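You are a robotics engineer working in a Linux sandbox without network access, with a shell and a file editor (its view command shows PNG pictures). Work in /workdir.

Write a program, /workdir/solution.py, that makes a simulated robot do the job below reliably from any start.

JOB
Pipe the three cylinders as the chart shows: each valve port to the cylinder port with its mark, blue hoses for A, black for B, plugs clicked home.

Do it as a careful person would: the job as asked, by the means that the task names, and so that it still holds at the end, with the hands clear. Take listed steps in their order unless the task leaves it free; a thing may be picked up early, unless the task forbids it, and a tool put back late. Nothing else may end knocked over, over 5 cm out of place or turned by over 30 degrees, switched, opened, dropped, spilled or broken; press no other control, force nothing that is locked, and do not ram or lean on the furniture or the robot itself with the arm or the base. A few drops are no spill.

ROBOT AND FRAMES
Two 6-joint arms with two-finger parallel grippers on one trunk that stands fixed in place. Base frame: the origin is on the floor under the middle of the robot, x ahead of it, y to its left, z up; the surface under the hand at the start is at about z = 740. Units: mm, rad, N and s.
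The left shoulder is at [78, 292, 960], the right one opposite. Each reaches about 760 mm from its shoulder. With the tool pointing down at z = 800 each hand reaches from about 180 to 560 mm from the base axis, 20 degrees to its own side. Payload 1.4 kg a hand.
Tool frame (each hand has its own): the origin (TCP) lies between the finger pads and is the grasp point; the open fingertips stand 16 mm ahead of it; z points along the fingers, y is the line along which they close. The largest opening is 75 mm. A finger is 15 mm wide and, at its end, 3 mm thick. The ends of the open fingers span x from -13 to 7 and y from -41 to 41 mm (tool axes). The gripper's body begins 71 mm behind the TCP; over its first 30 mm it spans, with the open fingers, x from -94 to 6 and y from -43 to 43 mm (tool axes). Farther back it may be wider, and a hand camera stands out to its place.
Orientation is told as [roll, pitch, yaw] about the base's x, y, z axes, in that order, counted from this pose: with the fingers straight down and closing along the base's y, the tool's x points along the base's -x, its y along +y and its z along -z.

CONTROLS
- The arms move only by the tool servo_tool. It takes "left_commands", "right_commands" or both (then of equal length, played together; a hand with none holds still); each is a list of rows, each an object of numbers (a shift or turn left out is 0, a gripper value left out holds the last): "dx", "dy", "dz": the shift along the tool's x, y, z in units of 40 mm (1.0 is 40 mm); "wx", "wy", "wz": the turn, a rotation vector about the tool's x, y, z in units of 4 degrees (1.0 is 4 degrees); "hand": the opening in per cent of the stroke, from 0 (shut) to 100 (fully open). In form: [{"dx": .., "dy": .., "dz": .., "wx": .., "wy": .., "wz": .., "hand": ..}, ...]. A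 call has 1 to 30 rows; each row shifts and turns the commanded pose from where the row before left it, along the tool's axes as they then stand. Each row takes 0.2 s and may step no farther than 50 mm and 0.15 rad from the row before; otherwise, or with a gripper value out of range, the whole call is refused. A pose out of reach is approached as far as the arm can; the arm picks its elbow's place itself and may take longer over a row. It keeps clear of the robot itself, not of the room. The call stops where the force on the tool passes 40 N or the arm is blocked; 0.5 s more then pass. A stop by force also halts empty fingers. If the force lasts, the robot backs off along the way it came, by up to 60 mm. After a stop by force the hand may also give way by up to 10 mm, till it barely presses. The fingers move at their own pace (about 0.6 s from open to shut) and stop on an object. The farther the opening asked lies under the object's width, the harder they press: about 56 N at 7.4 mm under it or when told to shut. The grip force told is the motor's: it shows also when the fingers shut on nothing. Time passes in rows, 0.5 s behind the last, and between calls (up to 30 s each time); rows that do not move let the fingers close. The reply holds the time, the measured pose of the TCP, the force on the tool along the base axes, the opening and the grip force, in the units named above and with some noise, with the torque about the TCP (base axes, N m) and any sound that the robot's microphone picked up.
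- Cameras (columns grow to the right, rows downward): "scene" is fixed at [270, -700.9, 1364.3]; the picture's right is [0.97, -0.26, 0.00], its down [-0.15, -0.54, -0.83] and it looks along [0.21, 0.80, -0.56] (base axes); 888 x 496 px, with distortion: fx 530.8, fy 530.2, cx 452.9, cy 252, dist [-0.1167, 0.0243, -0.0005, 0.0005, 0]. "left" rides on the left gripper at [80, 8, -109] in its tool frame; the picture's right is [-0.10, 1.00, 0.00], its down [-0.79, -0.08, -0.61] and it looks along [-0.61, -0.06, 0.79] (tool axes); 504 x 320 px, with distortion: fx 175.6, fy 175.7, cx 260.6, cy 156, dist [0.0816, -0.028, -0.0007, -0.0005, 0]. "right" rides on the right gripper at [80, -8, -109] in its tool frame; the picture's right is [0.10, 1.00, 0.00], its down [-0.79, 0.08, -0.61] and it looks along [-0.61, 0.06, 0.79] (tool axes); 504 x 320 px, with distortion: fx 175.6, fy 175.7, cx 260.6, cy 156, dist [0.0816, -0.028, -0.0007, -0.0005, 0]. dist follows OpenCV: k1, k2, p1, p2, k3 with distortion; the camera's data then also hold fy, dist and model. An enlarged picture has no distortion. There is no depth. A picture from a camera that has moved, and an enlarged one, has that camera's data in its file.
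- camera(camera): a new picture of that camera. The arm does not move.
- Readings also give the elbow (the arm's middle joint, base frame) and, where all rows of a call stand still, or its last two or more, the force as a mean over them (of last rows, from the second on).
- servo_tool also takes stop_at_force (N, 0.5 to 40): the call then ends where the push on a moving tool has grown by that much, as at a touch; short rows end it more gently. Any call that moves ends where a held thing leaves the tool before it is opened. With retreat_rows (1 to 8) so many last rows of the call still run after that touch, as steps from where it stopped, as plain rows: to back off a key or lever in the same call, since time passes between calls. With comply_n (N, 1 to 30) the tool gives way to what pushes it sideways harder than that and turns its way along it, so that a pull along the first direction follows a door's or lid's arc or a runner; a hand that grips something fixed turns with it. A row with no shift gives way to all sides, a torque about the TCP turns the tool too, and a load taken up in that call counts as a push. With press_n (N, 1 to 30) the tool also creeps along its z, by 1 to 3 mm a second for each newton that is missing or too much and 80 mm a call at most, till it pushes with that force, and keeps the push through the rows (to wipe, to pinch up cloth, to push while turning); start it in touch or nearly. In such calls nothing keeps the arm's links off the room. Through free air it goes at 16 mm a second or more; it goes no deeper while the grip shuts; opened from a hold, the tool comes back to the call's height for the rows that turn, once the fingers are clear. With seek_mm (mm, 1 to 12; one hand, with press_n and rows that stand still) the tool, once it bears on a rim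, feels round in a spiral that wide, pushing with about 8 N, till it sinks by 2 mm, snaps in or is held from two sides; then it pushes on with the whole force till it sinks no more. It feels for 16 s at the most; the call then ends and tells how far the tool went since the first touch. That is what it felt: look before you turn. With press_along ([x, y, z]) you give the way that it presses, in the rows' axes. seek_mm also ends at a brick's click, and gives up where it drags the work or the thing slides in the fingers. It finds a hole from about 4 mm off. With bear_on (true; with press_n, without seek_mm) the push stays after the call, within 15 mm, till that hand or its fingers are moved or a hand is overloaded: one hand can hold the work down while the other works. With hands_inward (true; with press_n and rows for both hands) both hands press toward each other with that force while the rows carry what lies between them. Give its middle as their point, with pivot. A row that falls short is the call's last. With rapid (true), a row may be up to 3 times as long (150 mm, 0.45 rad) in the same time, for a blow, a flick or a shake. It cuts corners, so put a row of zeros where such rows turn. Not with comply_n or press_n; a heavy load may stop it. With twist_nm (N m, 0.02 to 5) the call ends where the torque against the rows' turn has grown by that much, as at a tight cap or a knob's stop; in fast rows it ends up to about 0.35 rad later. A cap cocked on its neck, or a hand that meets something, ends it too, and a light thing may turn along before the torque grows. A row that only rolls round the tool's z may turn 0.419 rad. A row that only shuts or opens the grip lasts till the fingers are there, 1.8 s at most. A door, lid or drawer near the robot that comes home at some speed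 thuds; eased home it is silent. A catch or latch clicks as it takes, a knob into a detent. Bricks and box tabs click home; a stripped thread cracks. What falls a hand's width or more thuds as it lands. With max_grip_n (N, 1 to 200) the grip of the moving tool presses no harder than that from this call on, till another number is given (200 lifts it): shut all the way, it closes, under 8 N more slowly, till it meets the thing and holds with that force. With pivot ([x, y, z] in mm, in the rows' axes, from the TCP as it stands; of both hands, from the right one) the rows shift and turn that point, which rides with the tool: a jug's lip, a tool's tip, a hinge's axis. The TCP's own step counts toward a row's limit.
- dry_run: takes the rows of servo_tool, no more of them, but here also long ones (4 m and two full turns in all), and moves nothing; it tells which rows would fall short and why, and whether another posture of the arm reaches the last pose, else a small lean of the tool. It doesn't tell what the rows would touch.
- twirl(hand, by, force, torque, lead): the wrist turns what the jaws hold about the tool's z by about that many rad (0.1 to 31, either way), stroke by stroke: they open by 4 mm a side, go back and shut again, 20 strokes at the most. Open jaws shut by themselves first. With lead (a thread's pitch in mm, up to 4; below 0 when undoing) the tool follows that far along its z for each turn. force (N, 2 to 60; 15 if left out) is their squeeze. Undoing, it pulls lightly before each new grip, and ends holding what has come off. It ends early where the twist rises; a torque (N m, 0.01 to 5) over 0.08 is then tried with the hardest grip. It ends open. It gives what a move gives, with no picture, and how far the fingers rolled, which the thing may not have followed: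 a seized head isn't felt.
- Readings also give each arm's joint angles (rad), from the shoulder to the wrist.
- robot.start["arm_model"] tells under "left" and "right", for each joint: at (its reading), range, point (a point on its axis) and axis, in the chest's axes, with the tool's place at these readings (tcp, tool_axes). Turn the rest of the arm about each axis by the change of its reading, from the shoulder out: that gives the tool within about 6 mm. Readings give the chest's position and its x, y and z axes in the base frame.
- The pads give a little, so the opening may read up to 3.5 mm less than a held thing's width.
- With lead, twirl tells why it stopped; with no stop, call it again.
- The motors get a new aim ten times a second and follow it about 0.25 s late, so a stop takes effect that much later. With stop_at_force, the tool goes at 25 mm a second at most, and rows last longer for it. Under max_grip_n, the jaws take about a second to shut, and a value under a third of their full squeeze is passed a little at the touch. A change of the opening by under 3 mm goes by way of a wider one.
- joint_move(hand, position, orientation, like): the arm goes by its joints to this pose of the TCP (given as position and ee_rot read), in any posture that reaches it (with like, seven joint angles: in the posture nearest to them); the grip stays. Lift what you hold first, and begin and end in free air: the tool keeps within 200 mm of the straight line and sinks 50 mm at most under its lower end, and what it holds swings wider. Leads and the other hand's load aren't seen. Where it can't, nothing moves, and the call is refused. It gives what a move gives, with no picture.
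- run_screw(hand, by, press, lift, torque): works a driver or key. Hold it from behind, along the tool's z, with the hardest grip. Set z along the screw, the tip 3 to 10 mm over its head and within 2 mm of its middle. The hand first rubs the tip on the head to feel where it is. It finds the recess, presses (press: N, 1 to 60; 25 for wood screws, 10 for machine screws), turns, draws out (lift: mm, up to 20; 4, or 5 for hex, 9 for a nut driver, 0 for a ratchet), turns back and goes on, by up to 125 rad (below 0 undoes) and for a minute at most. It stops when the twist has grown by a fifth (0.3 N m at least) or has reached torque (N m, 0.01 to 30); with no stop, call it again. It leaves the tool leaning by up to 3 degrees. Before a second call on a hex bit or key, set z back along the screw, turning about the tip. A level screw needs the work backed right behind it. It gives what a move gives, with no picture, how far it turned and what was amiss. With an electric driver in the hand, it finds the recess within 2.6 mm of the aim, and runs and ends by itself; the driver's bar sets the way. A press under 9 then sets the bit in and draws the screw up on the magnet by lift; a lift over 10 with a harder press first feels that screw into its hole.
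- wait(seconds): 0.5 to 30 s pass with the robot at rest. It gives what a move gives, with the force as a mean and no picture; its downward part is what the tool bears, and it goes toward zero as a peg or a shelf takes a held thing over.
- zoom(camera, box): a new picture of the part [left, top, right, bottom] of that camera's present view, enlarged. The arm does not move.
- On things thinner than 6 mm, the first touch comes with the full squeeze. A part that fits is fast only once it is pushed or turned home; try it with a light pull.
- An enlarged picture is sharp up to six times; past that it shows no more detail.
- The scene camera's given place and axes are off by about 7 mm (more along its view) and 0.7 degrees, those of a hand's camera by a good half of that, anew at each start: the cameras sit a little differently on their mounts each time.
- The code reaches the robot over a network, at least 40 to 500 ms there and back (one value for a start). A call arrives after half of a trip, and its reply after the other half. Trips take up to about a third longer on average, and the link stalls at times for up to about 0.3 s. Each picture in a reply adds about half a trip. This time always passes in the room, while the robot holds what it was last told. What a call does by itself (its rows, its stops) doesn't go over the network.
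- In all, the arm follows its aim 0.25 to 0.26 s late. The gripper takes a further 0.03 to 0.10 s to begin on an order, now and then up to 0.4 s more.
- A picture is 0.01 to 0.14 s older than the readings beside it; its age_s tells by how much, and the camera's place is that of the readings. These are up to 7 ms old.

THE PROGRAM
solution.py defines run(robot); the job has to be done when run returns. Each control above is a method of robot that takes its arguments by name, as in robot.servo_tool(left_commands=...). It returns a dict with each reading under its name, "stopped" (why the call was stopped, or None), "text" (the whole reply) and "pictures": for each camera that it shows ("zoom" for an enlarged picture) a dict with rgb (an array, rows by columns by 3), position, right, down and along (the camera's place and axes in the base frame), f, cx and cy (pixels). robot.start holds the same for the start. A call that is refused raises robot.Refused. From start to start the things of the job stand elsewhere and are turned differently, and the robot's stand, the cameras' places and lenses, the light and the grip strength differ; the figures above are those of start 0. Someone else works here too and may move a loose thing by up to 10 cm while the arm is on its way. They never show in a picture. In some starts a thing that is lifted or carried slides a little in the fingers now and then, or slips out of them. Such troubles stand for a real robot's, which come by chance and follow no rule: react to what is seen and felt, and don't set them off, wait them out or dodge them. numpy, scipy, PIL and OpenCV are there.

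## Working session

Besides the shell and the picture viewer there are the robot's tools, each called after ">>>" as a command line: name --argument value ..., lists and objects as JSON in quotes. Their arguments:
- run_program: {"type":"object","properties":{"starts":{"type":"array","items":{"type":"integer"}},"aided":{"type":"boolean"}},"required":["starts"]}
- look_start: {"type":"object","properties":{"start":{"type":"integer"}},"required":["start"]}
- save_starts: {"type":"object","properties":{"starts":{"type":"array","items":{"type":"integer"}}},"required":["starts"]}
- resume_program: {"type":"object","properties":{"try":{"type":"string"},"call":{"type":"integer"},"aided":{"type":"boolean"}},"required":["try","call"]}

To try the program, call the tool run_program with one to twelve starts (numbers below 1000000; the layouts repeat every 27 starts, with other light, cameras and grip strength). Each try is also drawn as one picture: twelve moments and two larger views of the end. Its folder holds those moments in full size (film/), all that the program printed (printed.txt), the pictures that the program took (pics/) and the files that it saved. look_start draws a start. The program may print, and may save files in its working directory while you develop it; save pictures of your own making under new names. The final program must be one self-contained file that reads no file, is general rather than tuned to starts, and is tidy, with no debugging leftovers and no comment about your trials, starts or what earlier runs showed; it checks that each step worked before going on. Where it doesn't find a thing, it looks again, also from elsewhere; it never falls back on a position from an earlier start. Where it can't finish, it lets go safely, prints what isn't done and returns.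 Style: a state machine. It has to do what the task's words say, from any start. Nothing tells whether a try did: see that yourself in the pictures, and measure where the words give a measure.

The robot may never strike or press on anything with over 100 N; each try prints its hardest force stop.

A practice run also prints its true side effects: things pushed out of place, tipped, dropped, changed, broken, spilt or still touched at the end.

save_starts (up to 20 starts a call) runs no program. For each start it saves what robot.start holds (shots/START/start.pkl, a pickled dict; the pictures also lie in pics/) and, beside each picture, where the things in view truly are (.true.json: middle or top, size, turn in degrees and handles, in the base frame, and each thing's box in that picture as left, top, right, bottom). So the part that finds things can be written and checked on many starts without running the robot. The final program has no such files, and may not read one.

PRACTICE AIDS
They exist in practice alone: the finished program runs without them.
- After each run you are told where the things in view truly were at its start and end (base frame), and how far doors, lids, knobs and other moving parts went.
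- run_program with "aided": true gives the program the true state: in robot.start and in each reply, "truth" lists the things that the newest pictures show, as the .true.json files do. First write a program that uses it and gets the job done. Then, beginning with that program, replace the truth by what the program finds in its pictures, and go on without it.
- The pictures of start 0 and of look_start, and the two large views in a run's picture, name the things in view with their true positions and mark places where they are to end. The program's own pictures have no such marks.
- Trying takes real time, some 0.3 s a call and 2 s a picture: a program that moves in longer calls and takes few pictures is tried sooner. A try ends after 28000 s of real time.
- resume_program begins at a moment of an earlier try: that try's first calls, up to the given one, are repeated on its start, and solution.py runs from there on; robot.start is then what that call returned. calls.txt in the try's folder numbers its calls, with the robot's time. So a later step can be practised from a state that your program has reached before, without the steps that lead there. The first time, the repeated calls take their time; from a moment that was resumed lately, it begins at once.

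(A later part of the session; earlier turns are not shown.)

View /workdir/v/a.png

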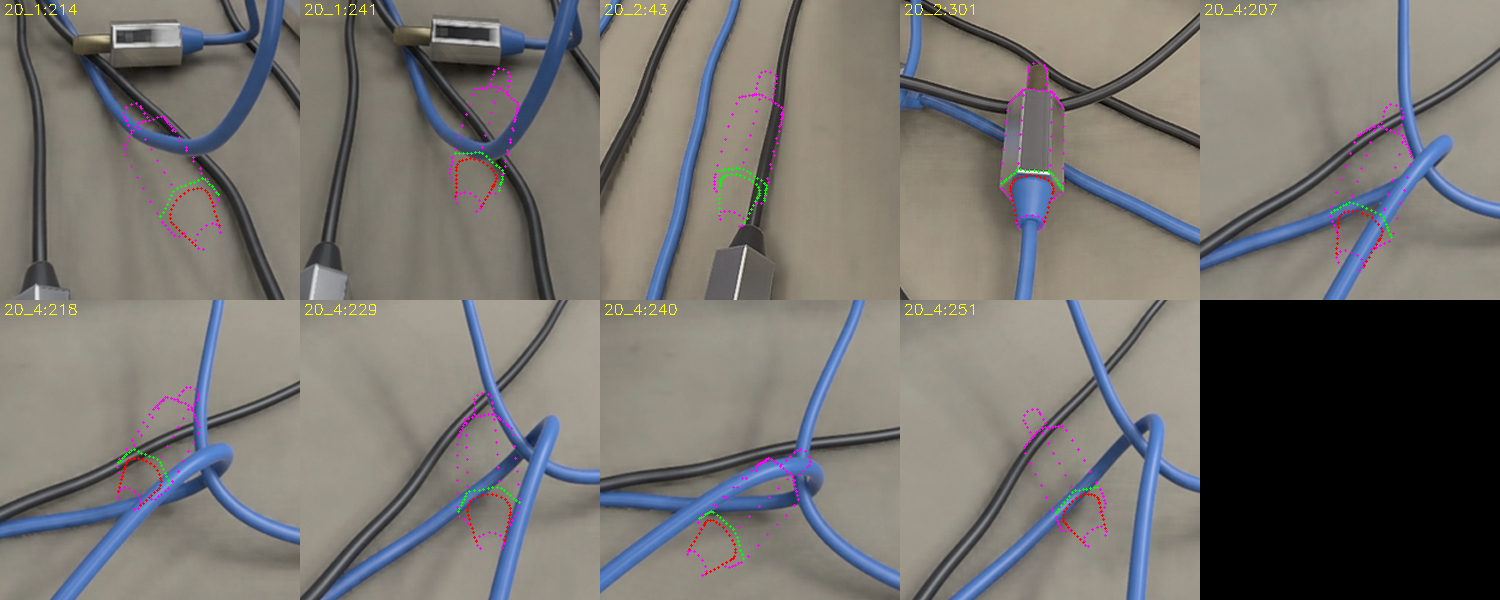

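```bash
cd /workdir/dev; ls -la . src; wc -l src/*
```

```text
.:
total 312
drwxr-xr-x 4 agent agent  4096 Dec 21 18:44 .
drwxr-xr-x 8 agent agent  4096 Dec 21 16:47 ..
-rw-r--r-- 1 agent agent  4880 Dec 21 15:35 ba.py
-rw-r--r-- 1 agent agent  8753 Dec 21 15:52 ba2.py
-rw-r--r-- 1 agent agent  2342 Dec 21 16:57 ba3.py
-rw-r--r-- 1 agent agent  1890 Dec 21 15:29 base0.py
-rw-r--r-- 1 agent agent  6014 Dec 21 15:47 base1.py
-rw-r--r-- 1 agent agent   305 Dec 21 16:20 build.py
-rw-r--r-- 1 agent agent  3384 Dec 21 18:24 fake.py
-rw-r--r-- 1 agent agent  1306 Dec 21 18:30 held_data.py
-rw-r--r-- 1 agent agent  4925 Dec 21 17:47 hooks.py
-rw-r--r-- 1 agent agent   297 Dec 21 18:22 hv.py
-rw-r--r-- 1 agent agent  2735 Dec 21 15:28 kin.py
-rwxr-xr-x 1 agent agent   143 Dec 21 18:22 lg
-rw-r--r-- 1 agent agent 74844 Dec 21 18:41 lib.py
-rw-r--r-- 1 agent agent    15 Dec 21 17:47 lim.py
-rw-r--r-- 1 agent agent   570 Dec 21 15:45 lv.py
-rw-r--r-- 1 agent agent   776 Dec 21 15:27 mont.py
-rw-r--r-- 1 agent agent  8247 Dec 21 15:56 pre_ins.py
-rw-r--r-- 1 agent agent  1846 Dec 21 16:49 r1.py
-rw-r--r-- 1 agent agent   742 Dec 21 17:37 r2.py
drwxr-xr-x 2 agent agent  4096 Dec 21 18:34 src
drwxr-xr-x 2 agent agent  4096 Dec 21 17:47 src_bak1
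-rw-r--r-- 1 agent agent   407 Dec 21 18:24 sv.py
-rw-r--r-- 1 agent agent  1075 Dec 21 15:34 t1.py
-rw-r--r-- 1 agent agent  1689 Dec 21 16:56 t10.py
-rw-r--r-- 1 agent agent   482 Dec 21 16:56 t11.py
-rw-r--r-- 1 agent agent  1191 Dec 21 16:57 t12.py
-rw-r--r-- 1 agent agent  2464 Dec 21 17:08 t13.py
-rw-r--r-- 1 agent agent  1992 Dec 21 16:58 t14.py
-rw-r--r-- 1 agent agent   835 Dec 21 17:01 t15.py
-rw-r--r-- 1 agent agent   984 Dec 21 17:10 t16.py
-rw-r--r-- 1 agent agent  1301 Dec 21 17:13 t17.py
-rw-r--r-- 1 agent agent   349 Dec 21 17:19 t18.py
-rw-r--r-- 1 agent agent   907 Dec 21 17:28 t19.py
-rw-r--r-- 1 agent agent  3564 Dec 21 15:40 t2.py
-rw-r--r-- 1 agent agent  1006 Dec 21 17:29 t20.py
-rw-r--r-- 1 agent agent  1245 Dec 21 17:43 t21.py
-rw-r--r-- 1 agent agent   675 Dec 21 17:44 t22.py
-rw-r--r-- 1 agent agent   700 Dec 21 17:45 t23.py
-rw-r--r-- 1 agent agent  1186 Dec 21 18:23 t24.py
-rw-r--r-- 1 agent agent   327 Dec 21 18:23 t25.py
-rw-r--r-- 1 agent agent   851 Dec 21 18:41 t26.py
-rw-r--r-- 1 agent agent   477 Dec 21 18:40 t27.py
-rw-r--r-- 1 agent agent  1121 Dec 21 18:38 t28.py
-rw-r--r-- 1 agent agent  1440 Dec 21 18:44 t29.py
-rw-r--r-- 1 agent agent   715 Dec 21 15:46 t3.py
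-rw-r--r-- 1 agent agent  1047 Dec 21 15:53 t4.py
-rw-r--r-- 1 agent agent  1555 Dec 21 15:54 t5.py
-rw-r--r-- 1 agent agent  1085 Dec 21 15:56 t6.py
-rw-r--r-- 1 agent agent   544 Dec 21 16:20 t7.py
-rw-r--r-- 1 agent agent  1007 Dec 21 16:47 t8.py
-rw-r--r-- 1 agent agent   775 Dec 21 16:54 t9.py

src:
total 92
drwxr-xr-x 2 agent agent  4096 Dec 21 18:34 .
drwxr-xr-x 4 agent agent  4096 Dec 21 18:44 ..
-rw-r--r-- 1 agent agent  2257 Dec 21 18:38 a_geom.py
-rw-r--r-- 1 agent agent 11255 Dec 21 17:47 b_arm.py
-rw-r--r-- 1 agent agent 11224 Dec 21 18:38 c_see.py
-rw-r--r-- 1 agent agent  7588 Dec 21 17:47 d_rig.py
-rw-r--r-- 1 agent agent 10831 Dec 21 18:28 e_table.py
-rw-r--r-- 1 agent agent  5643 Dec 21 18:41 e_zplug.py
-rw-r--r-- 1 agent agent 10784 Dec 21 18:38 f_plan.py
-rw-r--r-- 1 agent agent 15262 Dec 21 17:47 g_job.py
   85 src/a_geom.py
  223 src/b_arm.py
  197 src/c_see.py
  140 src/d_rig.py
  213 src/e_table.py
   98 src/e_zplug.py
  202 src/f_plan.py
  313 src/g_job.py
 1471 total
```

```bash
cd /workdir/dev; cat src/a_geom.py src/b_arm.py
```

```text
"""Pipes three cylinders to a valve block with six push-in hoses.

Places are given in the rig's frame: its origin lies on the table under the middle of the
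valve block's face, x runs into the ports, y to the left and z up. Lengths are in mm.
"""
from dataclasses import dataclass, replace
from functools import lru_cache

import cv2
import numpy as np
from scipy.ndimage import map_coordinates
from scipy.spatial.transform import Rotation

X, Y, Z = np.eye(3)
TOOL_DOWN = np.diag([-1.0, 1.0, -1.0])


# ---------------------------------------------------------------- geometry

def rotation(vector):
    return cv2.Rodrigues(np.asarray(vector, float))[0]


def rotation_vector(matrix):
    return cv2.Rodrigues(np.ascontiguousarray(matrix))[0].ravel()


def frame(place=(0, 0, 0), axes=np.eye(3)):
    pose = np.eye(4)
    pose[:3, :3], pose[:3, 3] = axes, place
    return pose


def level_frame(place, heading):
    return frame(place, rotation(Z * heading))


def inverse(pose):
    return frame(-pose[:3, 3] @ pose[:3, :3], pose[:3, :3].T)


def carried(pose, points):
    return np.asarray(points, float) @ pose[:3, :3].T + pose[:3, 3]


def shifted(pose, shift):
    return frame(pose[:3, 3] + shift, pose[:3, :3])


def twist_frame(twist, centre):
    """The motion that turns by twist[3:] about centre and shifts by twist[:3]."""
    turn = rotation(twist[3:])
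    return frame(centre - turn @ centre + twist[:3], turn)


def twist_between(start, end):
    return np.r_[end[:3, 3] - start[:3, 3], rotation_vector(end[:3, :3] @ start[:3, :3].T)]


def spread(shift, degrees):
    """The covariance of a twist with these standard deviations."""
    return np.diag(np.r_[np.ones(3) * shift, np.ones(3) * np.radians(degrees)] ** 2)


def unit(vectors):
    return vectors / (np.linalg.norm(vectors, axis=-1, keepdims=True) + 1e-12)


def grid(*axes):
    return np.stack(np.meshgrid(*axes), -1).reshape(-1, len(axes))


def wrapped(angle):
    return (angle + np.pi) % (2 * np.pi) - np.pi


def tool_axes(heading, tilt):
    """Fingers down, then tilted forward, then turned to the heading."""
    return rotation(Z * heading) @ rotation(-Y * tilt) @ TOOL_DOWN


class Trouble(Exception):
    """A step that cannot be carried out as things stand."""


# ---------------------------------------------------------------- arms

JOINTS = [0, 1, 3, 4, 5, 6]
STIFFNESS = np.array([80.0, 80.0, 80.0, 10.0, 10.0, 10.0])
FRICTION_LAG = np.radians([0.4, 1.1, 1.0, 1.0, 0.6, 0.8])
READY_POSTURE = np.array([0.0, 0.6, 1.6, 0.5, np.pi / 2, 0.0])
JOINT_MARGIN = np.array([[0.1, 0.1, 0.7, 0.1, 0.15, 0.07], [0.1, 0.1, 0.25, 0.1, 0.15, 0.07]])
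STROKE = 75.0
OFFSETS, SAG, MOUNT = slice(4, 10), slice(10, 16), slice(16, 22)


class Chain:
    """An arm's kinematics in the base frame, as its readings tell them."""

    def __init__(self, model, chest):
        self.zero = np.array(model['at'])[JOINTS]
        self.low, self.high = np.array(model['range'])[JOINTS].T
        self.points = np.array(model['point'])[JOINTS] + chest
        self.axes = unit(np.array(model['axis'])[JOINTS])
        axes = Rotation.from_matrix(np.array(model['tool_axes']).T).as_matrix()
        self.tool = frame(np.array(model['tcp']) + chest, axes)
        self.ready = self.forward(READY_POSTURE)
        self.start_levers = self.jacobian(self.zero)[1][:3]

    def forward(self, joints):
        """The tool's pose, with each joint's axis and a point on it."""
        turn, shift, axes, points = np.eye(3), np.zeros(3), [], []
        for axis, point, angle in zip(self.axes, self.points, joints - self.zero):
            axes.append(turn @ axis)
            points.append(turn @ point + shift)
            turn = turn @ rotation(axis * angle)
            shift = points[-1] - turn @ point
        return frame(shift, turn) @ self.tool, np.array(axes), np.array(points)

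    def jacobian(self, joints, point=None):
        pose, axes, points = self.forward(joints)
        point = pose[:3, 3] if point is None else point
        return pose, np.vstack([np.cross(axes, point - points).T, axes.T])

    def weight_torques(self, joints):
        """Roughly the torque (N m) that the arm's weight puts on each joint."""
        pose, axes, points = self.forward(joints)
        centres = np.array([(points[1] + points[2]) / 2, (points[2] + points[3]) / 2,
                            (points[3] + points[4]) / 2, points[4], carried(pose, [-44, 0, -100])])
        borne = np.triu(np.ones((6, 6)))[:, 1:] * [1.2, 1.0, 0.45, 0.4, 0.7]
        levers = borne @ centres - borne.sum(1)[:, None] * points
        return (np.cross(levers, -Z) * axes).sum(1) * 9.81e-3

    def seed(self, goal):
        """Joint angles that face the goal, as a start for the inverse kinematics."""
        pose, axes, points = self.ready
        wrist, ready_wrist = (carried(p, [0, 0, -170]) - points[0] for p in (goal, pose))
        swing = np.arctan2(wrist[1], wrist[0]) - np.arctan2(ready_wrist[1], ready_wrist[0])
        roll = np.arctan2(goal[1, 1], goal[0, 1]) - np.arctan2(pose[1, 1], pose[0, 1]) - swing
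        joints = READY_POSTURE.copy()
        joints[0] += wrapped(swing) * np.sign(axes[0, 2])
        joints[5] += wrapped(roll) * np.sign(axes[5, 2])
        return joints

    def backward(self, goal, joints):
        """The joint angles near the given ones that reach the goal, or None."""
        scale = np.array([1, 1, 1, 200, 200, 200.0])
        for _ in range(30):
            pose, jacobian = self.jacobian(joints)
            error, jacobian = twist_between(pose, goal) * scale, jacobian * scale[:, None]
            if np.linalg.norm(error) < 0.02:
                return joints
            step = np.linalg.solve(jacobian.T @ jacobian + 25 * np.eye(6), jacobian.T @ error)
            joints = joints + step * min(1.0, 0.4 / np.abs(step).max())
        return None

    def allows(self, joints, margin):
        return np.all(np.array([joints - self.low, self.high - joints]) > margin)


class Arm:
    """One arm: where it truly is, by the calibration, and moves that allow for its soft joints."""

    def __init__(self, robot, side):
        self.robot, self.side, self.calibration = robot, side, Calibration()
        self.sign = 1 if side == 'left' else -1
        self.correction, self.sounds = np.eye(4), ''
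        self.chain = Chain(robot.start['arm_model'][side], np.array(robot.start['chest position']))
        self.read(robot.start)
        self.aim, self.aim_known = self.reading, False
        self.lag, self.droop = FRICTION_LAG.copy(), np.zeros(6)
        self.mount = inverse(self.reading) @ camera_pose(robot.start['pictures'][side])

    def read(self, reply):
        axes = Rotation.from_euler('xyz', reply[self.side + '_ee_rot']).as_matrix() @ TOOL_DOWN
        self.reading = frame(reply[self.side + '_position'], axes)
        self.angles = reply[self.side + '_joint angles']
        self.joints = self.joints_at(self.reading)
        self.opening = reply[self.side + '_finger_gap']
        self.sounds += str(reply.get('heard', ''))

    def joints_at(self, reading):
        told = np.array(self.angles)[JOINTS]
        joints = self.chain.backward(reading, told)
        return told if joints is None else joints

    def true_joints(self, joints):
        values = self.calibration.values
        return joints + values[OFFSETS] + values[SAG] * self.chain.weight_torques(joints)

    def rig(self):
        """The rig's pose in the frame of this arm's kinematics, corrected by the last look from nearby."""
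        values = self.calibration.values
        return level_frame(values[:3] + self.chain.start_levers @ values[OFFSETS], values[3]) @ self.correction

    def pose(self, joints=None):
        """The tool's true pose in the rig's frame."""
        joints = self.joints if joints is None else joints
        return inverse(self.rig()) @ self.chain.forward(self.true_joints(joints))[0]

    def true_mount(self):
        return twist_frame(self.calibration.values[MOUNT], np.zeros(3)) @ self.mount

    def camera(self, joints=None):
        return self.pose(joints) @ self.true_mount()

    def solve(self, pose, near=None, margin=JOINT_MARGIN):
        """The joint readings at which the tool truly has this pose, or None if out of reach."""
        goal = self.rig() @ pose
        true = self.chain.backward(goal, self.chain.seed(goal) if near is None else near)
        if true is None:
            return None
        joints = 2 * true - self.true_joints(true)
        joints = joints + true - self.true_joints(joints)
        return joints if self.chain.allows(joints, margin) else None

    def play(self, aims, opening=None):
        """Sends the motors through these joint angles. False if the robot stopped on the way."""
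        rows = []
        for joints in aims:
            pose = self.chain.forward(np.clip(joints, self.chain.low + 0.01, self.chain.high - 0.01))[0]
            shift = pose[:3, 3] - self.aim[:3, 3]
            turn = rotation_vector(self.aim[:3, :3].T @ pose[:3, :3])
            count = int(max(np.linalg.norm(shift) / 48, np.linalg.norm(turn) / 0.145)) + 1
            for k in range(count):
                axes = self.aim[:3, :3] @ rotation(turn * k / count)
                values = np.r_[shift @ axes / 40, np.degrees(turn) / 4] / count
                rows.append(dict(zip(('dx', 'dy', 'dz', 'wx', 'wy', 'wz'), values.tolist())))
            self.aim = pose
        if opening is not None:
            rows[0]['hand'] = 100 * opening / STROKE
        for first in range(0, len(rows), 30):
            reply = self.robot.servo_tool(**{self.side + '_commands': rows[first:first + 30]})
            self.read(reply)
            if reply['stopped'] or 'out of reach' in reply['text']:
                self.aim, self.aim_known = self.reading, False
                return False
        return True

    def take_up_aim(self):
        """In free air: makes the commanded pose a known one again, as after a stop."""
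        if not self.aim_known:
            aim = self.reading
            turn = Rotation.from_matrix(aim[:3, :3] @ TOOL_DOWN).as_euler('xyz')
            self.read(self.robot.joint_move(hand=self.side, position=aim[:3, 3].tolist(),
                                            orientation=turn.tolist(), like=list(self.angles)))
            self.aim, self.aim_known = aim, True

    def path(self, poses, step):
        """Joint angles along straight legs through the poses, slowing down at the end."""
        path = [self.joints]
        for goal in poses:
            first, last = path[-1], self.solve(goal, margin=0.03)
            if last is None:
                raise Trouble(f'a place is out of the {self.side} arm\'s reach')
            start = self.pose(first)
            twist = twist_between(start, goal)
            count = int(max(np.linalg.norm(twist[:3]) / step, np.linalg.norm(twist[3:]) / 0.12,
                            np.abs(last - first).max() / 0.14)) + 1
            shares = np.arange(1, count + 1) / count
            if goal is poses[-1] and np.linalg.norm(twist[:3]) / count > 10:
                shares = np.r_[shares[:-1], 1 - 0.45 / count, 1 - 0.15 / count, 1]
            leg = [first]
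            for share in shares[:-1]:
                between = twist_frame(twist * share, start[:3, 3]) @ start
                leg.append(self.solve(between, leg[-1], margin=0.03))
                if leg[-1] is None:
                    break
            if leg[-1] is None or np.abs(leg[-1] - last).max() > 0.4:
                leg = [first] + [first + (last - first) * share for share in shares[:-1]]
            path += leg[1:] + [last]

    def move(self, *poses, step=35.0, opening=None, learn=True):
        """Goes through the poses, each joint led by as much as friction holds it back."""
        path = self.path(poses, step)
        earlier = path[np.maximum(np.arange(1, len(path)) - 2, 0)]
        steps = np.diff(path, axis=0)
        ways = np.clip((steps + 0.3 * (path[1:] - earlier)) / np.radians(0.1), -1, 1)
        aims = path[1:] + self.droop + self.lag * ways
        start = path[0] + self.droop + 0.8 * self.lag * ways[0]
        if not self.play([start, *aims, aims[-1]], opening):
            return False
        if learn and self.aim_known:
            way = ways[-1] * (np.abs(ways[-1]) == 1)
            miss = np.clip(path[-1] - self.joints, -0.01, 0.01) * np.abs(way)
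            self.droop = np.clip(self.droop + 0.35 * miss, -FRICTION_LAG, FRICTION_LAG)
            self.lag = np.clip(self.lag + 0.35 * miss * way, 0.4 * FRICTION_LAG, 1.6 * FRICTION_LAG)
        return True

    def push(self, pose, direction, forces):
        """Holds the pose while it pushes along the direction with each of the forces (N) in turn."""
        joints = self.solve(pose, self.joints, margin=0.0)
        if joints is None:
            raise Trouble(f'the {self.side} arm is at a joint limit')
        jacobian = self.chain.jacobian(joints)[1]
        torques = jacobian[:3].T @ (self.rig()[:3, :3] @ direction) / 1000
        ways = np.clip(np.linalg.solve(jacobian, np.r_[direction, 0, 0, 0]) / 5e-4, -1, 1)
        return self.play([joints + self.droop + self.lag * ways * np.sign(force) + torques * force / STIFFNESS
                          for force in forces])

    def grip(self, opening):
        """Eases the joints where they are and sets the fingers."""
        rest = self.joints + self.droop
        self.play([rest])
        self.play([rest] * 3, opening)
```

```bash
cd /workdir/dev; cat src/c_see.py src/d_rig.py
```

```text
# ---------------------------------------------------------------- pictures and edge models

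NOT_BLUE, LIGHT, NOT_RED, ANY_CHANGE = range(4)


def camera_pose(picture):
    axes = np.array([picture['right'], picture['down'], picture['along']]).T
    return frame(picture['position'], Rotation.from_matrix(axes).as_matrix())


class Picture:
    """A picture from a hand's camera, whole or an enlarged part of it."""

    def __init__(self, arm, box=None):
        if box is None:
            data = arm.robot.camera(camera=arm.side)['pictures'][arm.side]
        else:
            data = arm.robot.zoom(camera=arm.side, box=[int(v) for v in box])['pictures']['zoom']
        self.rgb = np.asarray(data['rgb'], np.float32)
        self.focal = np.array([data['f'], data.get('fy', data['f'])])
        self.middle = np.array([data['cx'], data['cy']]) - 0.5
        self.dist = data.get('dist', np.zeros(5))
        self.joints = arm.joints_at(camera_pose(data) @ inverse(arm.mount))
        red, green, blue = cv2.split(cv2.GaussianBlur(self.rgb, (0, 0), 0.6))
        self.channels = np.dstack([250 * (red - blue) / (red + blue + 80), 0.7 * red + 0.3 * green, green - red])
        self.blurs, self.hidden = {}, np.zeros(self.rgb.shape[:2], np.uint8)
        for part in gripper_outline(arm.opening):
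            self.hide(carried(inverse(arm.true_mount()), part))

    def pixels(self, points):
        """Where points, given in the camera's frame, show."""
        depth = np.maximum(points[..., 2], 1.0)
        x, y = points[..., 0] / depth, points[..., 1] / depth
        k1, k2, p1, p2 = self.dist[:4]
        square = np.minimum(x * x + y * y, 3.2)
        gain = 1 + k1 * square + k2 * square * square
        bent = [x * gain + 2 * p1 * x * y + p2 * (square + 2 * x * x),
                y * gain + 2 * p2 * x * y + p1 * (square + 2 * y * y)]
        return np.stack(bent, -1) * self.focal + self.middle

    def blurred(self, sigma):
        level = round(4 * np.log2(sigma))
        if level not in self.blurs:
            self.blurs[level] = cv2.GaussianBlur(self.channels, (0, 0), 2 ** (level / 4))
        return self.blurs[level]

    def hide(self, corners):
        outline = np.clip(self.pixels(corners), -5000, 5000).astype(np.int32)
        cv2.fillConvexPoly(self.hidden, cv2.convexHull(outline), 1)

    def shows(self, pixels, border=3):
        height, width = self.hidden.shape
        inside = np.all((pixels >= border) & (pixels <= [width - 1 - border, height - 1 - border]), -1)
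        column, row = np.moveaxis(np.clip(pixels, 0, [width - 1, height - 1]).astype(int), -1, 0)
        return inside & (self.hidden[row, column] == 0)


def zoom_box(arm, point, times):
    """The part of the hand camera's view, round a point of the rig's frame, to enlarge so many times."""
    whole = arm.robot.start['pictures'][arm.side]
    size = np.array(whole['rgb'].shape[1::-1])
    local = carried(inverse(arm.camera()), point)
    pixel = local[:2] / max(local[2], 1.0) * whole['f'] + [whole['cx'], whole['cy']]
    corner = np.clip(pixel - size / times / 2, 0, size - size / times)
    return np.r_[corner, corner + size / times]


def gripper_outline(opening):
    """Convex parts, in the tool's frame, that cover what the camera sees of the gripper."""
    finger = np.array([(9, -1, 19), (9, 5, 19), (-4, -1, 19), (-20, -1, -3), (9, -1, -60), (9, 32, -60),
                       (9, 32, -71), (-60, -1, -36), (-60, 20, -50)], float) + Y * opening / 2
    body = [(x, y, z) for x in (9, -94) for y in (-50, 50) for z in (-52, -110)]
    return finger, finger * [1, -1, 1], np.array(body, float)


def rises(channels, pixels, half, which):
    """How much the chosen channel rises from half a step before each pixel to half a step behind it."""
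    outer, inner = (cv2.remap(channels, (pixels + side * half).astype(np.float32), None, cv2.INTER_LINEAR,
                              borderMode=cv2.BORDER_REPLICATE) for side in (1, -1))
    change = np.dstack([outer - inner, 0.7 * np.linalg.norm(outer - inner, axis=-1)])
    return np.take_along_axis(change, which.astype(int)[..., None], -1)[..., 0]


class Edges:
    """Points on a thing's edges. Each has a tangent, a normal that points to the side where its
    channel is higher, the way its face looks, a weight and how far (mm) it may be searched for."""

    def __init__(self, tolerance=0.3, rows=np.zeros((0, 15))):
        self.tolerance, self.rows = tolerance, rows

    def only(self, chosen):
        return Edges(self.tolerance, self.rows[chosen])

    def add(self, point, tangent, normal, facing, channel, weight, reach):
        self.rows = np.vstack([self.rows, np.r_[point, unit(tangent), unit(normal), facing, channel, weight, reach]])

    def line(self, start, end, normal, facing, channel, count, weight=1.0, reach=9.0):
        for share in (np.arange(count) + 0.5) / count:
            self.add(start + (end - start) * share, end - start, normal, facing, channel, weight, reach)

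    def rectangle(self, centre, across, up, facing, channel):
        for out, along, count in ((across, up, 3), (-across, up, 3), (up, across, 4), (-up, across, 4)):
            self.line(centre + out - 0.85 * along, centre + out + 0.85 * along, out, facing, channel, count)

    def circle(self, centre, across, up, radius, channel, count, sense=1, weight=1.0, reach=9.0):
        for angle in np.arange(count) * 2 * np.pi / count:
            out = across * np.cos(angle) + up * np.sin(angle)
            facing = np.cross(across, up)
            self.add(centre + radius * out, np.cross(facing, out), sense * out, facing, channel, weight, reach)

    def in_view(self, picture, seen):
        """The rows that show if the thing has the pose `seen` in the camera's frame, with their
        pixels, their normals in the picture and the pixels that a millimetre spans there."""
        points, tangents, normals, facings = np.split(self.rows[:, :12], 4, axis=1)
        local = carried(seen, points)
        pixels = picture.pixels(local)
        along = picture.pixels(carried(seen, points + 0.1 * tangents)) - pixels
        across = unit(along[:, ::-1] * [1, -1])
        width = 10 * ((picture.pixels(carried(seen, points + 0.1 * normals)) - pixels) * across).sum(1)
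        scale = picture.focal[0] / np.linalg.norm(local, axis=1)
        good = picture.shows(pixels) & (((facings @ seen[:3, :3].T) * local).sum(1) <= 0)
        good &= (np.abs(width) > 0.2 * scale) & (np.abs(width) * self.rows[:, 14] > 3) & (local[:, 2] > 20)
        return self.rows[good], pixels[good], (across * np.sign(width)[:, None])[good], scale[good]

    def match(self, picture, seen, radius):
        """Searches across each edge for it: the rows in view, their normals, the pixels found,
        whether one was found, and the pixels that a millimetre spans."""
        rows, pixels, normals, scale = self.in_view(picture, seen)
        if not len(rows):
            return rows, normals, pixels, np.zeros(0, bool), scale
        shares = np.linspace(-1, 1, 25)
        span = np.maximum(np.minimum(radius, rows[:, 14]) * scale, 2.0)
        probes = pixels[:, None] + normals[:, None] * (shares * span[:, None])[..., None]
        half = (normals * np.clip(0.22 * scale, 0.7, 1.6)[:, None])[:, None]
        rise = rises(picture.channels, probes, half, rows[:, 12:13])
        best = (rise * (1 - 0.4 * shares ** 2)).argmax(1)
        peak = rise[np.arange(len(best)), best]
        near = np.abs(shares - shares[best][:, None]) * span[:, None] < np.maximum(2.5, 0.6 * scale)[:, None]
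        mass = np.maximum(rise - 0.6 * peak[:, None], 0) * near
        offset = (mass * shares).sum(1) / (mass.sum(1) + 1e-9) * span
        return rows, normals, pixels + normals * offset[:, None], (best > 0) & (best < 24) & (peak > 5), scale

    def fit(self, pictures, seen, centre, covariance, radii):
        """Pulls the pose onto the pictures' edges, held back by its covariance (of a twist about
        centre, in the thing's frame). Returns the pose, the information that the edges gave,
        the number of edge points in view and the share of them that agree."""
        total, firmness = np.zeros(6), np.linalg.inv(covariance)
        for radius in radii:
            matches = [(picture, *self.match(picture, seen, radius)) for picture in pictures]
            for _ in range(3):
                information, pull, agreeing = np.zeros((6, 6)), np.zeros(6), 0
                for picture, rows, normals, found, good, scale in matches:
                    points, noise = rows[:, :3], np.hypot(0.6, self.tolerance * scale)
                    across = [(picture.pixels(carried(seen, points + 0.1 * d)) * normals).sum(1)
                              for d in (np.zeros(3), X, Y, Z)]
                    miss = (found * normals).sum(1) - across[0]
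                    slope = 10 * (np.array(across[1:]) - across[0]).T
                    slope = np.c_[slope, np.cross(points - centre, slope)]
                    lenience = np.maximum(noise, radius * scale / 3)
                    weight = good * (rows[:, 13] / noise) ** 2 / (1 + (miss / lenience) ** 2)
                    information += slope.T @ (slope * weight[:, None])
                    pull += slope.T @ (weight * miss)
                    agreeing += (good & (np.abs(miss) < 1.3 * noise)).sum()
                step = np.linalg.solve(information + firmness, pull - firmness @ total)
                seen, total = seen @ twist_frame(step, centre), total + step
        count = sum(len(match[1]) for match in matches)
        return seen, information, count, agreeing / max(count, 1)

    def scores(self, picture, seen, centre, twists, blur):
        """How well the blurred picture agrees with the edges, for each twist of the pose."""
        rows, _, normals, scale = self.in_view(picture, seen)
        wide = rows[:, 14] >= min(blur, 9)
        rows, normals, scale = rows[wide], normals[wide], scale[wide]
        if not len(rows):
            return np.zeros(len(twists))
        channels = picture.blurred(0.6 * blur * np.median(scale))
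        turns = Rotation.from_rotvec(twists[:, 3:]).as_matrix()
        points = (rows[:, :3] - centre) @ turns.transpose(0, 2, 1) + centre + twists[:, None, :3]
        pixels = picture.pixels(carried(seen, points))
        half = normals * np.maximum(blur * scale, 1.2)[:, None]
        rise = rises(channels, pixels, half, rows[None, :, 12])
        return (np.clip(rise, -10, 25) * picture.shows(pixels, 0)) @ rows[:, 13]

    def strength(self, picture, seen, blur):
        return self.scores(picture, seen, np.zeros(3), np.zeros((1, 6)), blur)[0] / self.rows[:, 13].sum()

    def search(self, picture, seen, centre, covariance, blurs, random):
        """Closes in on the best pose by drawing ever narrower samples of twists."""
        mean = np.zeros(6)
        for blur in blurs:
            twists = random.multivariate_normal(np.zeros(6), covariance, 300)
            scores = self.scores(picture, seen @ twist_frame(mean, centre), centre, twists, blur)
            best = twists[np.argsort(-scores)[:24]]
            mean, covariance = mean + best[:8].mean(0), 1.5 * np.cov(best.T)
        return seen @ twist_frame(mean, centre)


# ---------------------------------------------------------------- the rig and the calibration

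FITTING = 12.0
PORT_FACES = {('valve', mark): np.array([0, (2.5 - k) * 38, 50.0])
              for k, mark in enumerate(('1A', '1B', '2A', '2B', '3A', '3B'))}
PORT_FACES.update({('cylinder', mark): np.array(place, float) for mark, place in (
    ('1A', (0, 200, 50)), ('1B', (0, 344, 50)), ('2A', (50, 72, 128)), ('2B', (50, -72, 128)),
    ('3A', (0, -200, 50)), ('3B', (0, -344, 50)))})
PORTS = {port: face - X * FITTING for port, face in PORT_FACES.items()}


def rig_edges(plugged=()):
    """The labels, port rings, cylinder caps, base plate and buttons."""
    edges = Edges()
    for port, face in PORT_FACES.items():
        blue, valve, top = port[1].endswith('A'), port[0] == 'valve', face + 25.4 * Z
        if blue or valve:
            channel = NOT_BLUE if blue else LIGHT
            edges.rectangle(face + 17.2 * Z, 12.05 * Y, 6.7 * Z, -X, channel)
            edges.rectangle(top + 12.1 * X, 12.15 * Y, 8.5 * X, Z, channel)
        if port not in plugged:
            edges.circle(PORTS[port], Z, Y, 3.8, LIGHT, 12, reach=2.0)
            edges.circle(PORTS[port], Z, Y, 4.9, LIGHT, 12, sense=-1, reach=2.0)
            if blue:
                edges.circle(PORTS[port], Z, Y, 7.9, NOT_BLUE, 12)
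        if not valve:
            for side in (Y, -Y):
                corner = top + 13.9 * side - 3 * Z
                edges.line(corner, corner - 32 * Z, side, -side, LIGHT, 5, 0.5)
                edges.line(corner + 34 * X, corner + 34 * X - 32 * Z, side, side, LIGHT, 5, 0.3)
            edges.line(top + 34 * X - 10 * Y, top + 34 * X + 10 * Y, X, Z, LIGHT, 4, 0.5)
    front, back = np.array([1.7, 0, 1.25]), np.array([103.7, 0, 10.9])
    edges.line(front - 434 * Y, front + 434 * Y, -Z, -X, NOT_BLUE, 70, 0.6)
    for side in (Y, -Y):
        end = back + 439 * side
        edges.line(back + 125 * side, end - 5 * side, X, Z, NOT_BLUE, 20, 0.5)
        edges.line(end - 4 * X, end - 100 * X, side, Z, NOT_BLUE, 8, 0.7)
    for across in (-94.1, -18.1, 57.9):
        edges.circle(np.array([38, across, 94.5]), X, Y, 4.1, NOT_RED, 8)
    return edges


def finger_edges(opening):
    edges = Edges()
    for side in (1, -1):
        root, tip, heel, toe, inner, outer = (
            np.array([x, side * (opening / 2 + y), z]) for x, y, z in (
                (7, 6.83, -14), (7, 1.7, 14), (-33, 0.35, -20), (-6, -0.8, 11), (7, 0.5, 12.45), (7, 2.5, 12.45)))
        edges.line(tip, root, side * Y, X, LIGHT, 10)
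        edges.line(toe, heel, -side * Y, -side * Y, LIGHT, 10)
        edges.line(inner, outer, Z, X, LIGHT, 2)
    return edges


class Calibration:
    """The rig's place and an arm's joint offsets, sag and camera mount, from views of the rig."""

    VIEW_NOISE = spread(0.7, 0.2)

    def __init__(self):
        self.expected = np.r_[490, -20, 740, 0, np.zeros(6), 0, 0.0007, 0.0012, 0.007, 0.03, 0, np.zeros(6)]
        self.deviation = np.r_[35, 70, 6, 0.04, 0.02, 0.02, 0.02, 0.07, 0.04, 0.04,
                               0.001, 0.001, 0.001, 0.005, 0.012, 0.001, [3.0] * 3, [0.008] * 3]
        self.values, self.covariance = self.expected.copy(), np.diag(self.deviation ** 2)
        self.views = []

    def expect(self, part, values, deviation):
        """Before the first view: what is known of a part of the values from elsewhere."""
        self.expected[part], self.deviation[part] = values, deviation
        self.values, self.covariance = self.expected.copy(), np.diag(self.deviation ** 2)

    def predict(self, arm, joints):
        """The camera's pose in the rig's frame, and its twist for each of the values."""
        tool, rig = arm.pose(joints), arm.rig()
        camera, to_rig = tool @ arm.true_mount(), rig[:3, :3].T
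        by_joint = np.kron(np.eye(2), to_rig) @ arm.chain.jacobian(
            arm.true_joints(joints), carried(rig, camera[:3, 3]))[1]
        slope = np.zeros((6, len(self.values)))
        slope[:3, :3], slope[:, 3] = -to_rig, -np.r_[np.cross(Z, camera[:3, 3]), Z]
        slope[:, OFFSETS], slope[:, SAG] = by_joint, by_joint * arm.chain.weight_torques(joints)
        slope[:3, OFFSETS] -= to_rig @ arm.chain.start_levers
        slope[:, MOUNT] = np.kron(np.eye(2), tool[:3, :3])
        slope[:3, MOUNT][:, 3:] = np.cross(tool[:3, :3].T, camera[:3, 3] - tool[:3, 3]).T
        return camera, slope

    def doubt(self, slope):
        return slope @ self.covariance @ slope.T + self.VIEW_NOISE

    def add(self, arm, joints, camera, information):
        information = np.linalg.solve(np.eye(6) + information @ self.VIEW_NOISE, information)
        self.views.append((joints, camera, information))
        for _ in range(3 if len(self.views) < 8 else 1):
            normal = np.diag(self.deviation ** -2.0)
            pull = normal @ (self.expected - self.values)
            for joints, camera, information in self.views:
                predicted, slope = self.predict(arm, joints)
                miss = twist_between(predicted, camera)
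                weight = information / max(1.0, miss @ information @ miss / 20)
                normal, pull = normal + slope.T @ weight @ slope, pull + slope.T @ weight @ miss
            self.covariance = np.linalg.inv(normal)
            self.values = self.values + self.covariance @ pull


def find_fingers(arm, picture, random):
    """Pins the camera's mount down by where the open fingers show. False if they are not made out."""
    picture.hidden[:] = 0
    edges, doubt = finger_edges(arm.opening), spread(3, 0.05)
    starts = [edges.search(picture, inverse(arm.mount), np.zeros(3), doubt, (3, 2.5, 2, 1.5, 1.5), random)
              for _ in range(4)]
    fits = [edges.fit([picture], start, np.zeros(3), doubt, (3, 2, 1.5, 1.5)) for start in starts]
    seen, _, _, share = max(fits, key=lambda fit: fit[3])
    if share >= 0.6:
        arm.calibration.expect(slice(MOUNT.start, MOUNT.start + 3), -(arm.mount @ seen)[:3, 3], 0.6)
    return share >= 0.6


def locate(arm, pictures, edges, random):
    """Finds the camera's pose from the rig's edges in pictures taken at one pose, and corrects the
    arm by it. False if the rig is not made out."""
    calibration, first, arm.correction = arm.calibration, pictures[0], np.eye(4)
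    camera, slope = calibration.predict(arm, first.joints)
    doubt, centre, seen = calibration.doubt(slope), camera[:3, 3], inverse(camera)
    blur = np.sqrt(np.trace(doubt[:3, :3]) + np.trace(doubt[3:, 3:]) * np.linalg.norm(centre[::2]) ** 2)
    fits = [edges.fit(pictures, seen, centre, 2 * doubt, (5, 3, 2, 1.2))]
    if fits[0][3] < 0.7:
        starts = [edges.search(first, seen, centre, 5 * doubt, (6, 5, 4, 3, 2.5, 2), random) for _ in range(2)]
        if blur > 12:
            twists = random.multivariate_normal(np.zeros(6), 1.5 * doubt, 6000)
            scores = np.concatenate([edges.scores(first, seen, centre, part, 10) for part in np.split(twists, 6)])
            starts += [edges.search(first, seen @ twist_frame(twist, centre), centre, spread(6, 1.3),
                                    (9, 7, 6, 5, 4, 3, 2.5, 2), random) for twist in twists[np.argsort(-scores)[:8]]]
        fits += [edges.fit(pictures, start, inverse(start)[:3, 3], 2 * doubt, (5, 3, 2, 1.2)) for start in starts]
    seen, information, count, share = max(fits, key=lambda fit: fit[2] * fit[3])
    if count < 50 or share < (0.6 if blur > 12 else 0.5):
        return False
    calibration.add(arm, first.joints, inverse(seen), information)
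    arm.correction = arm.camera(first.joints) @ seen
    return True
```

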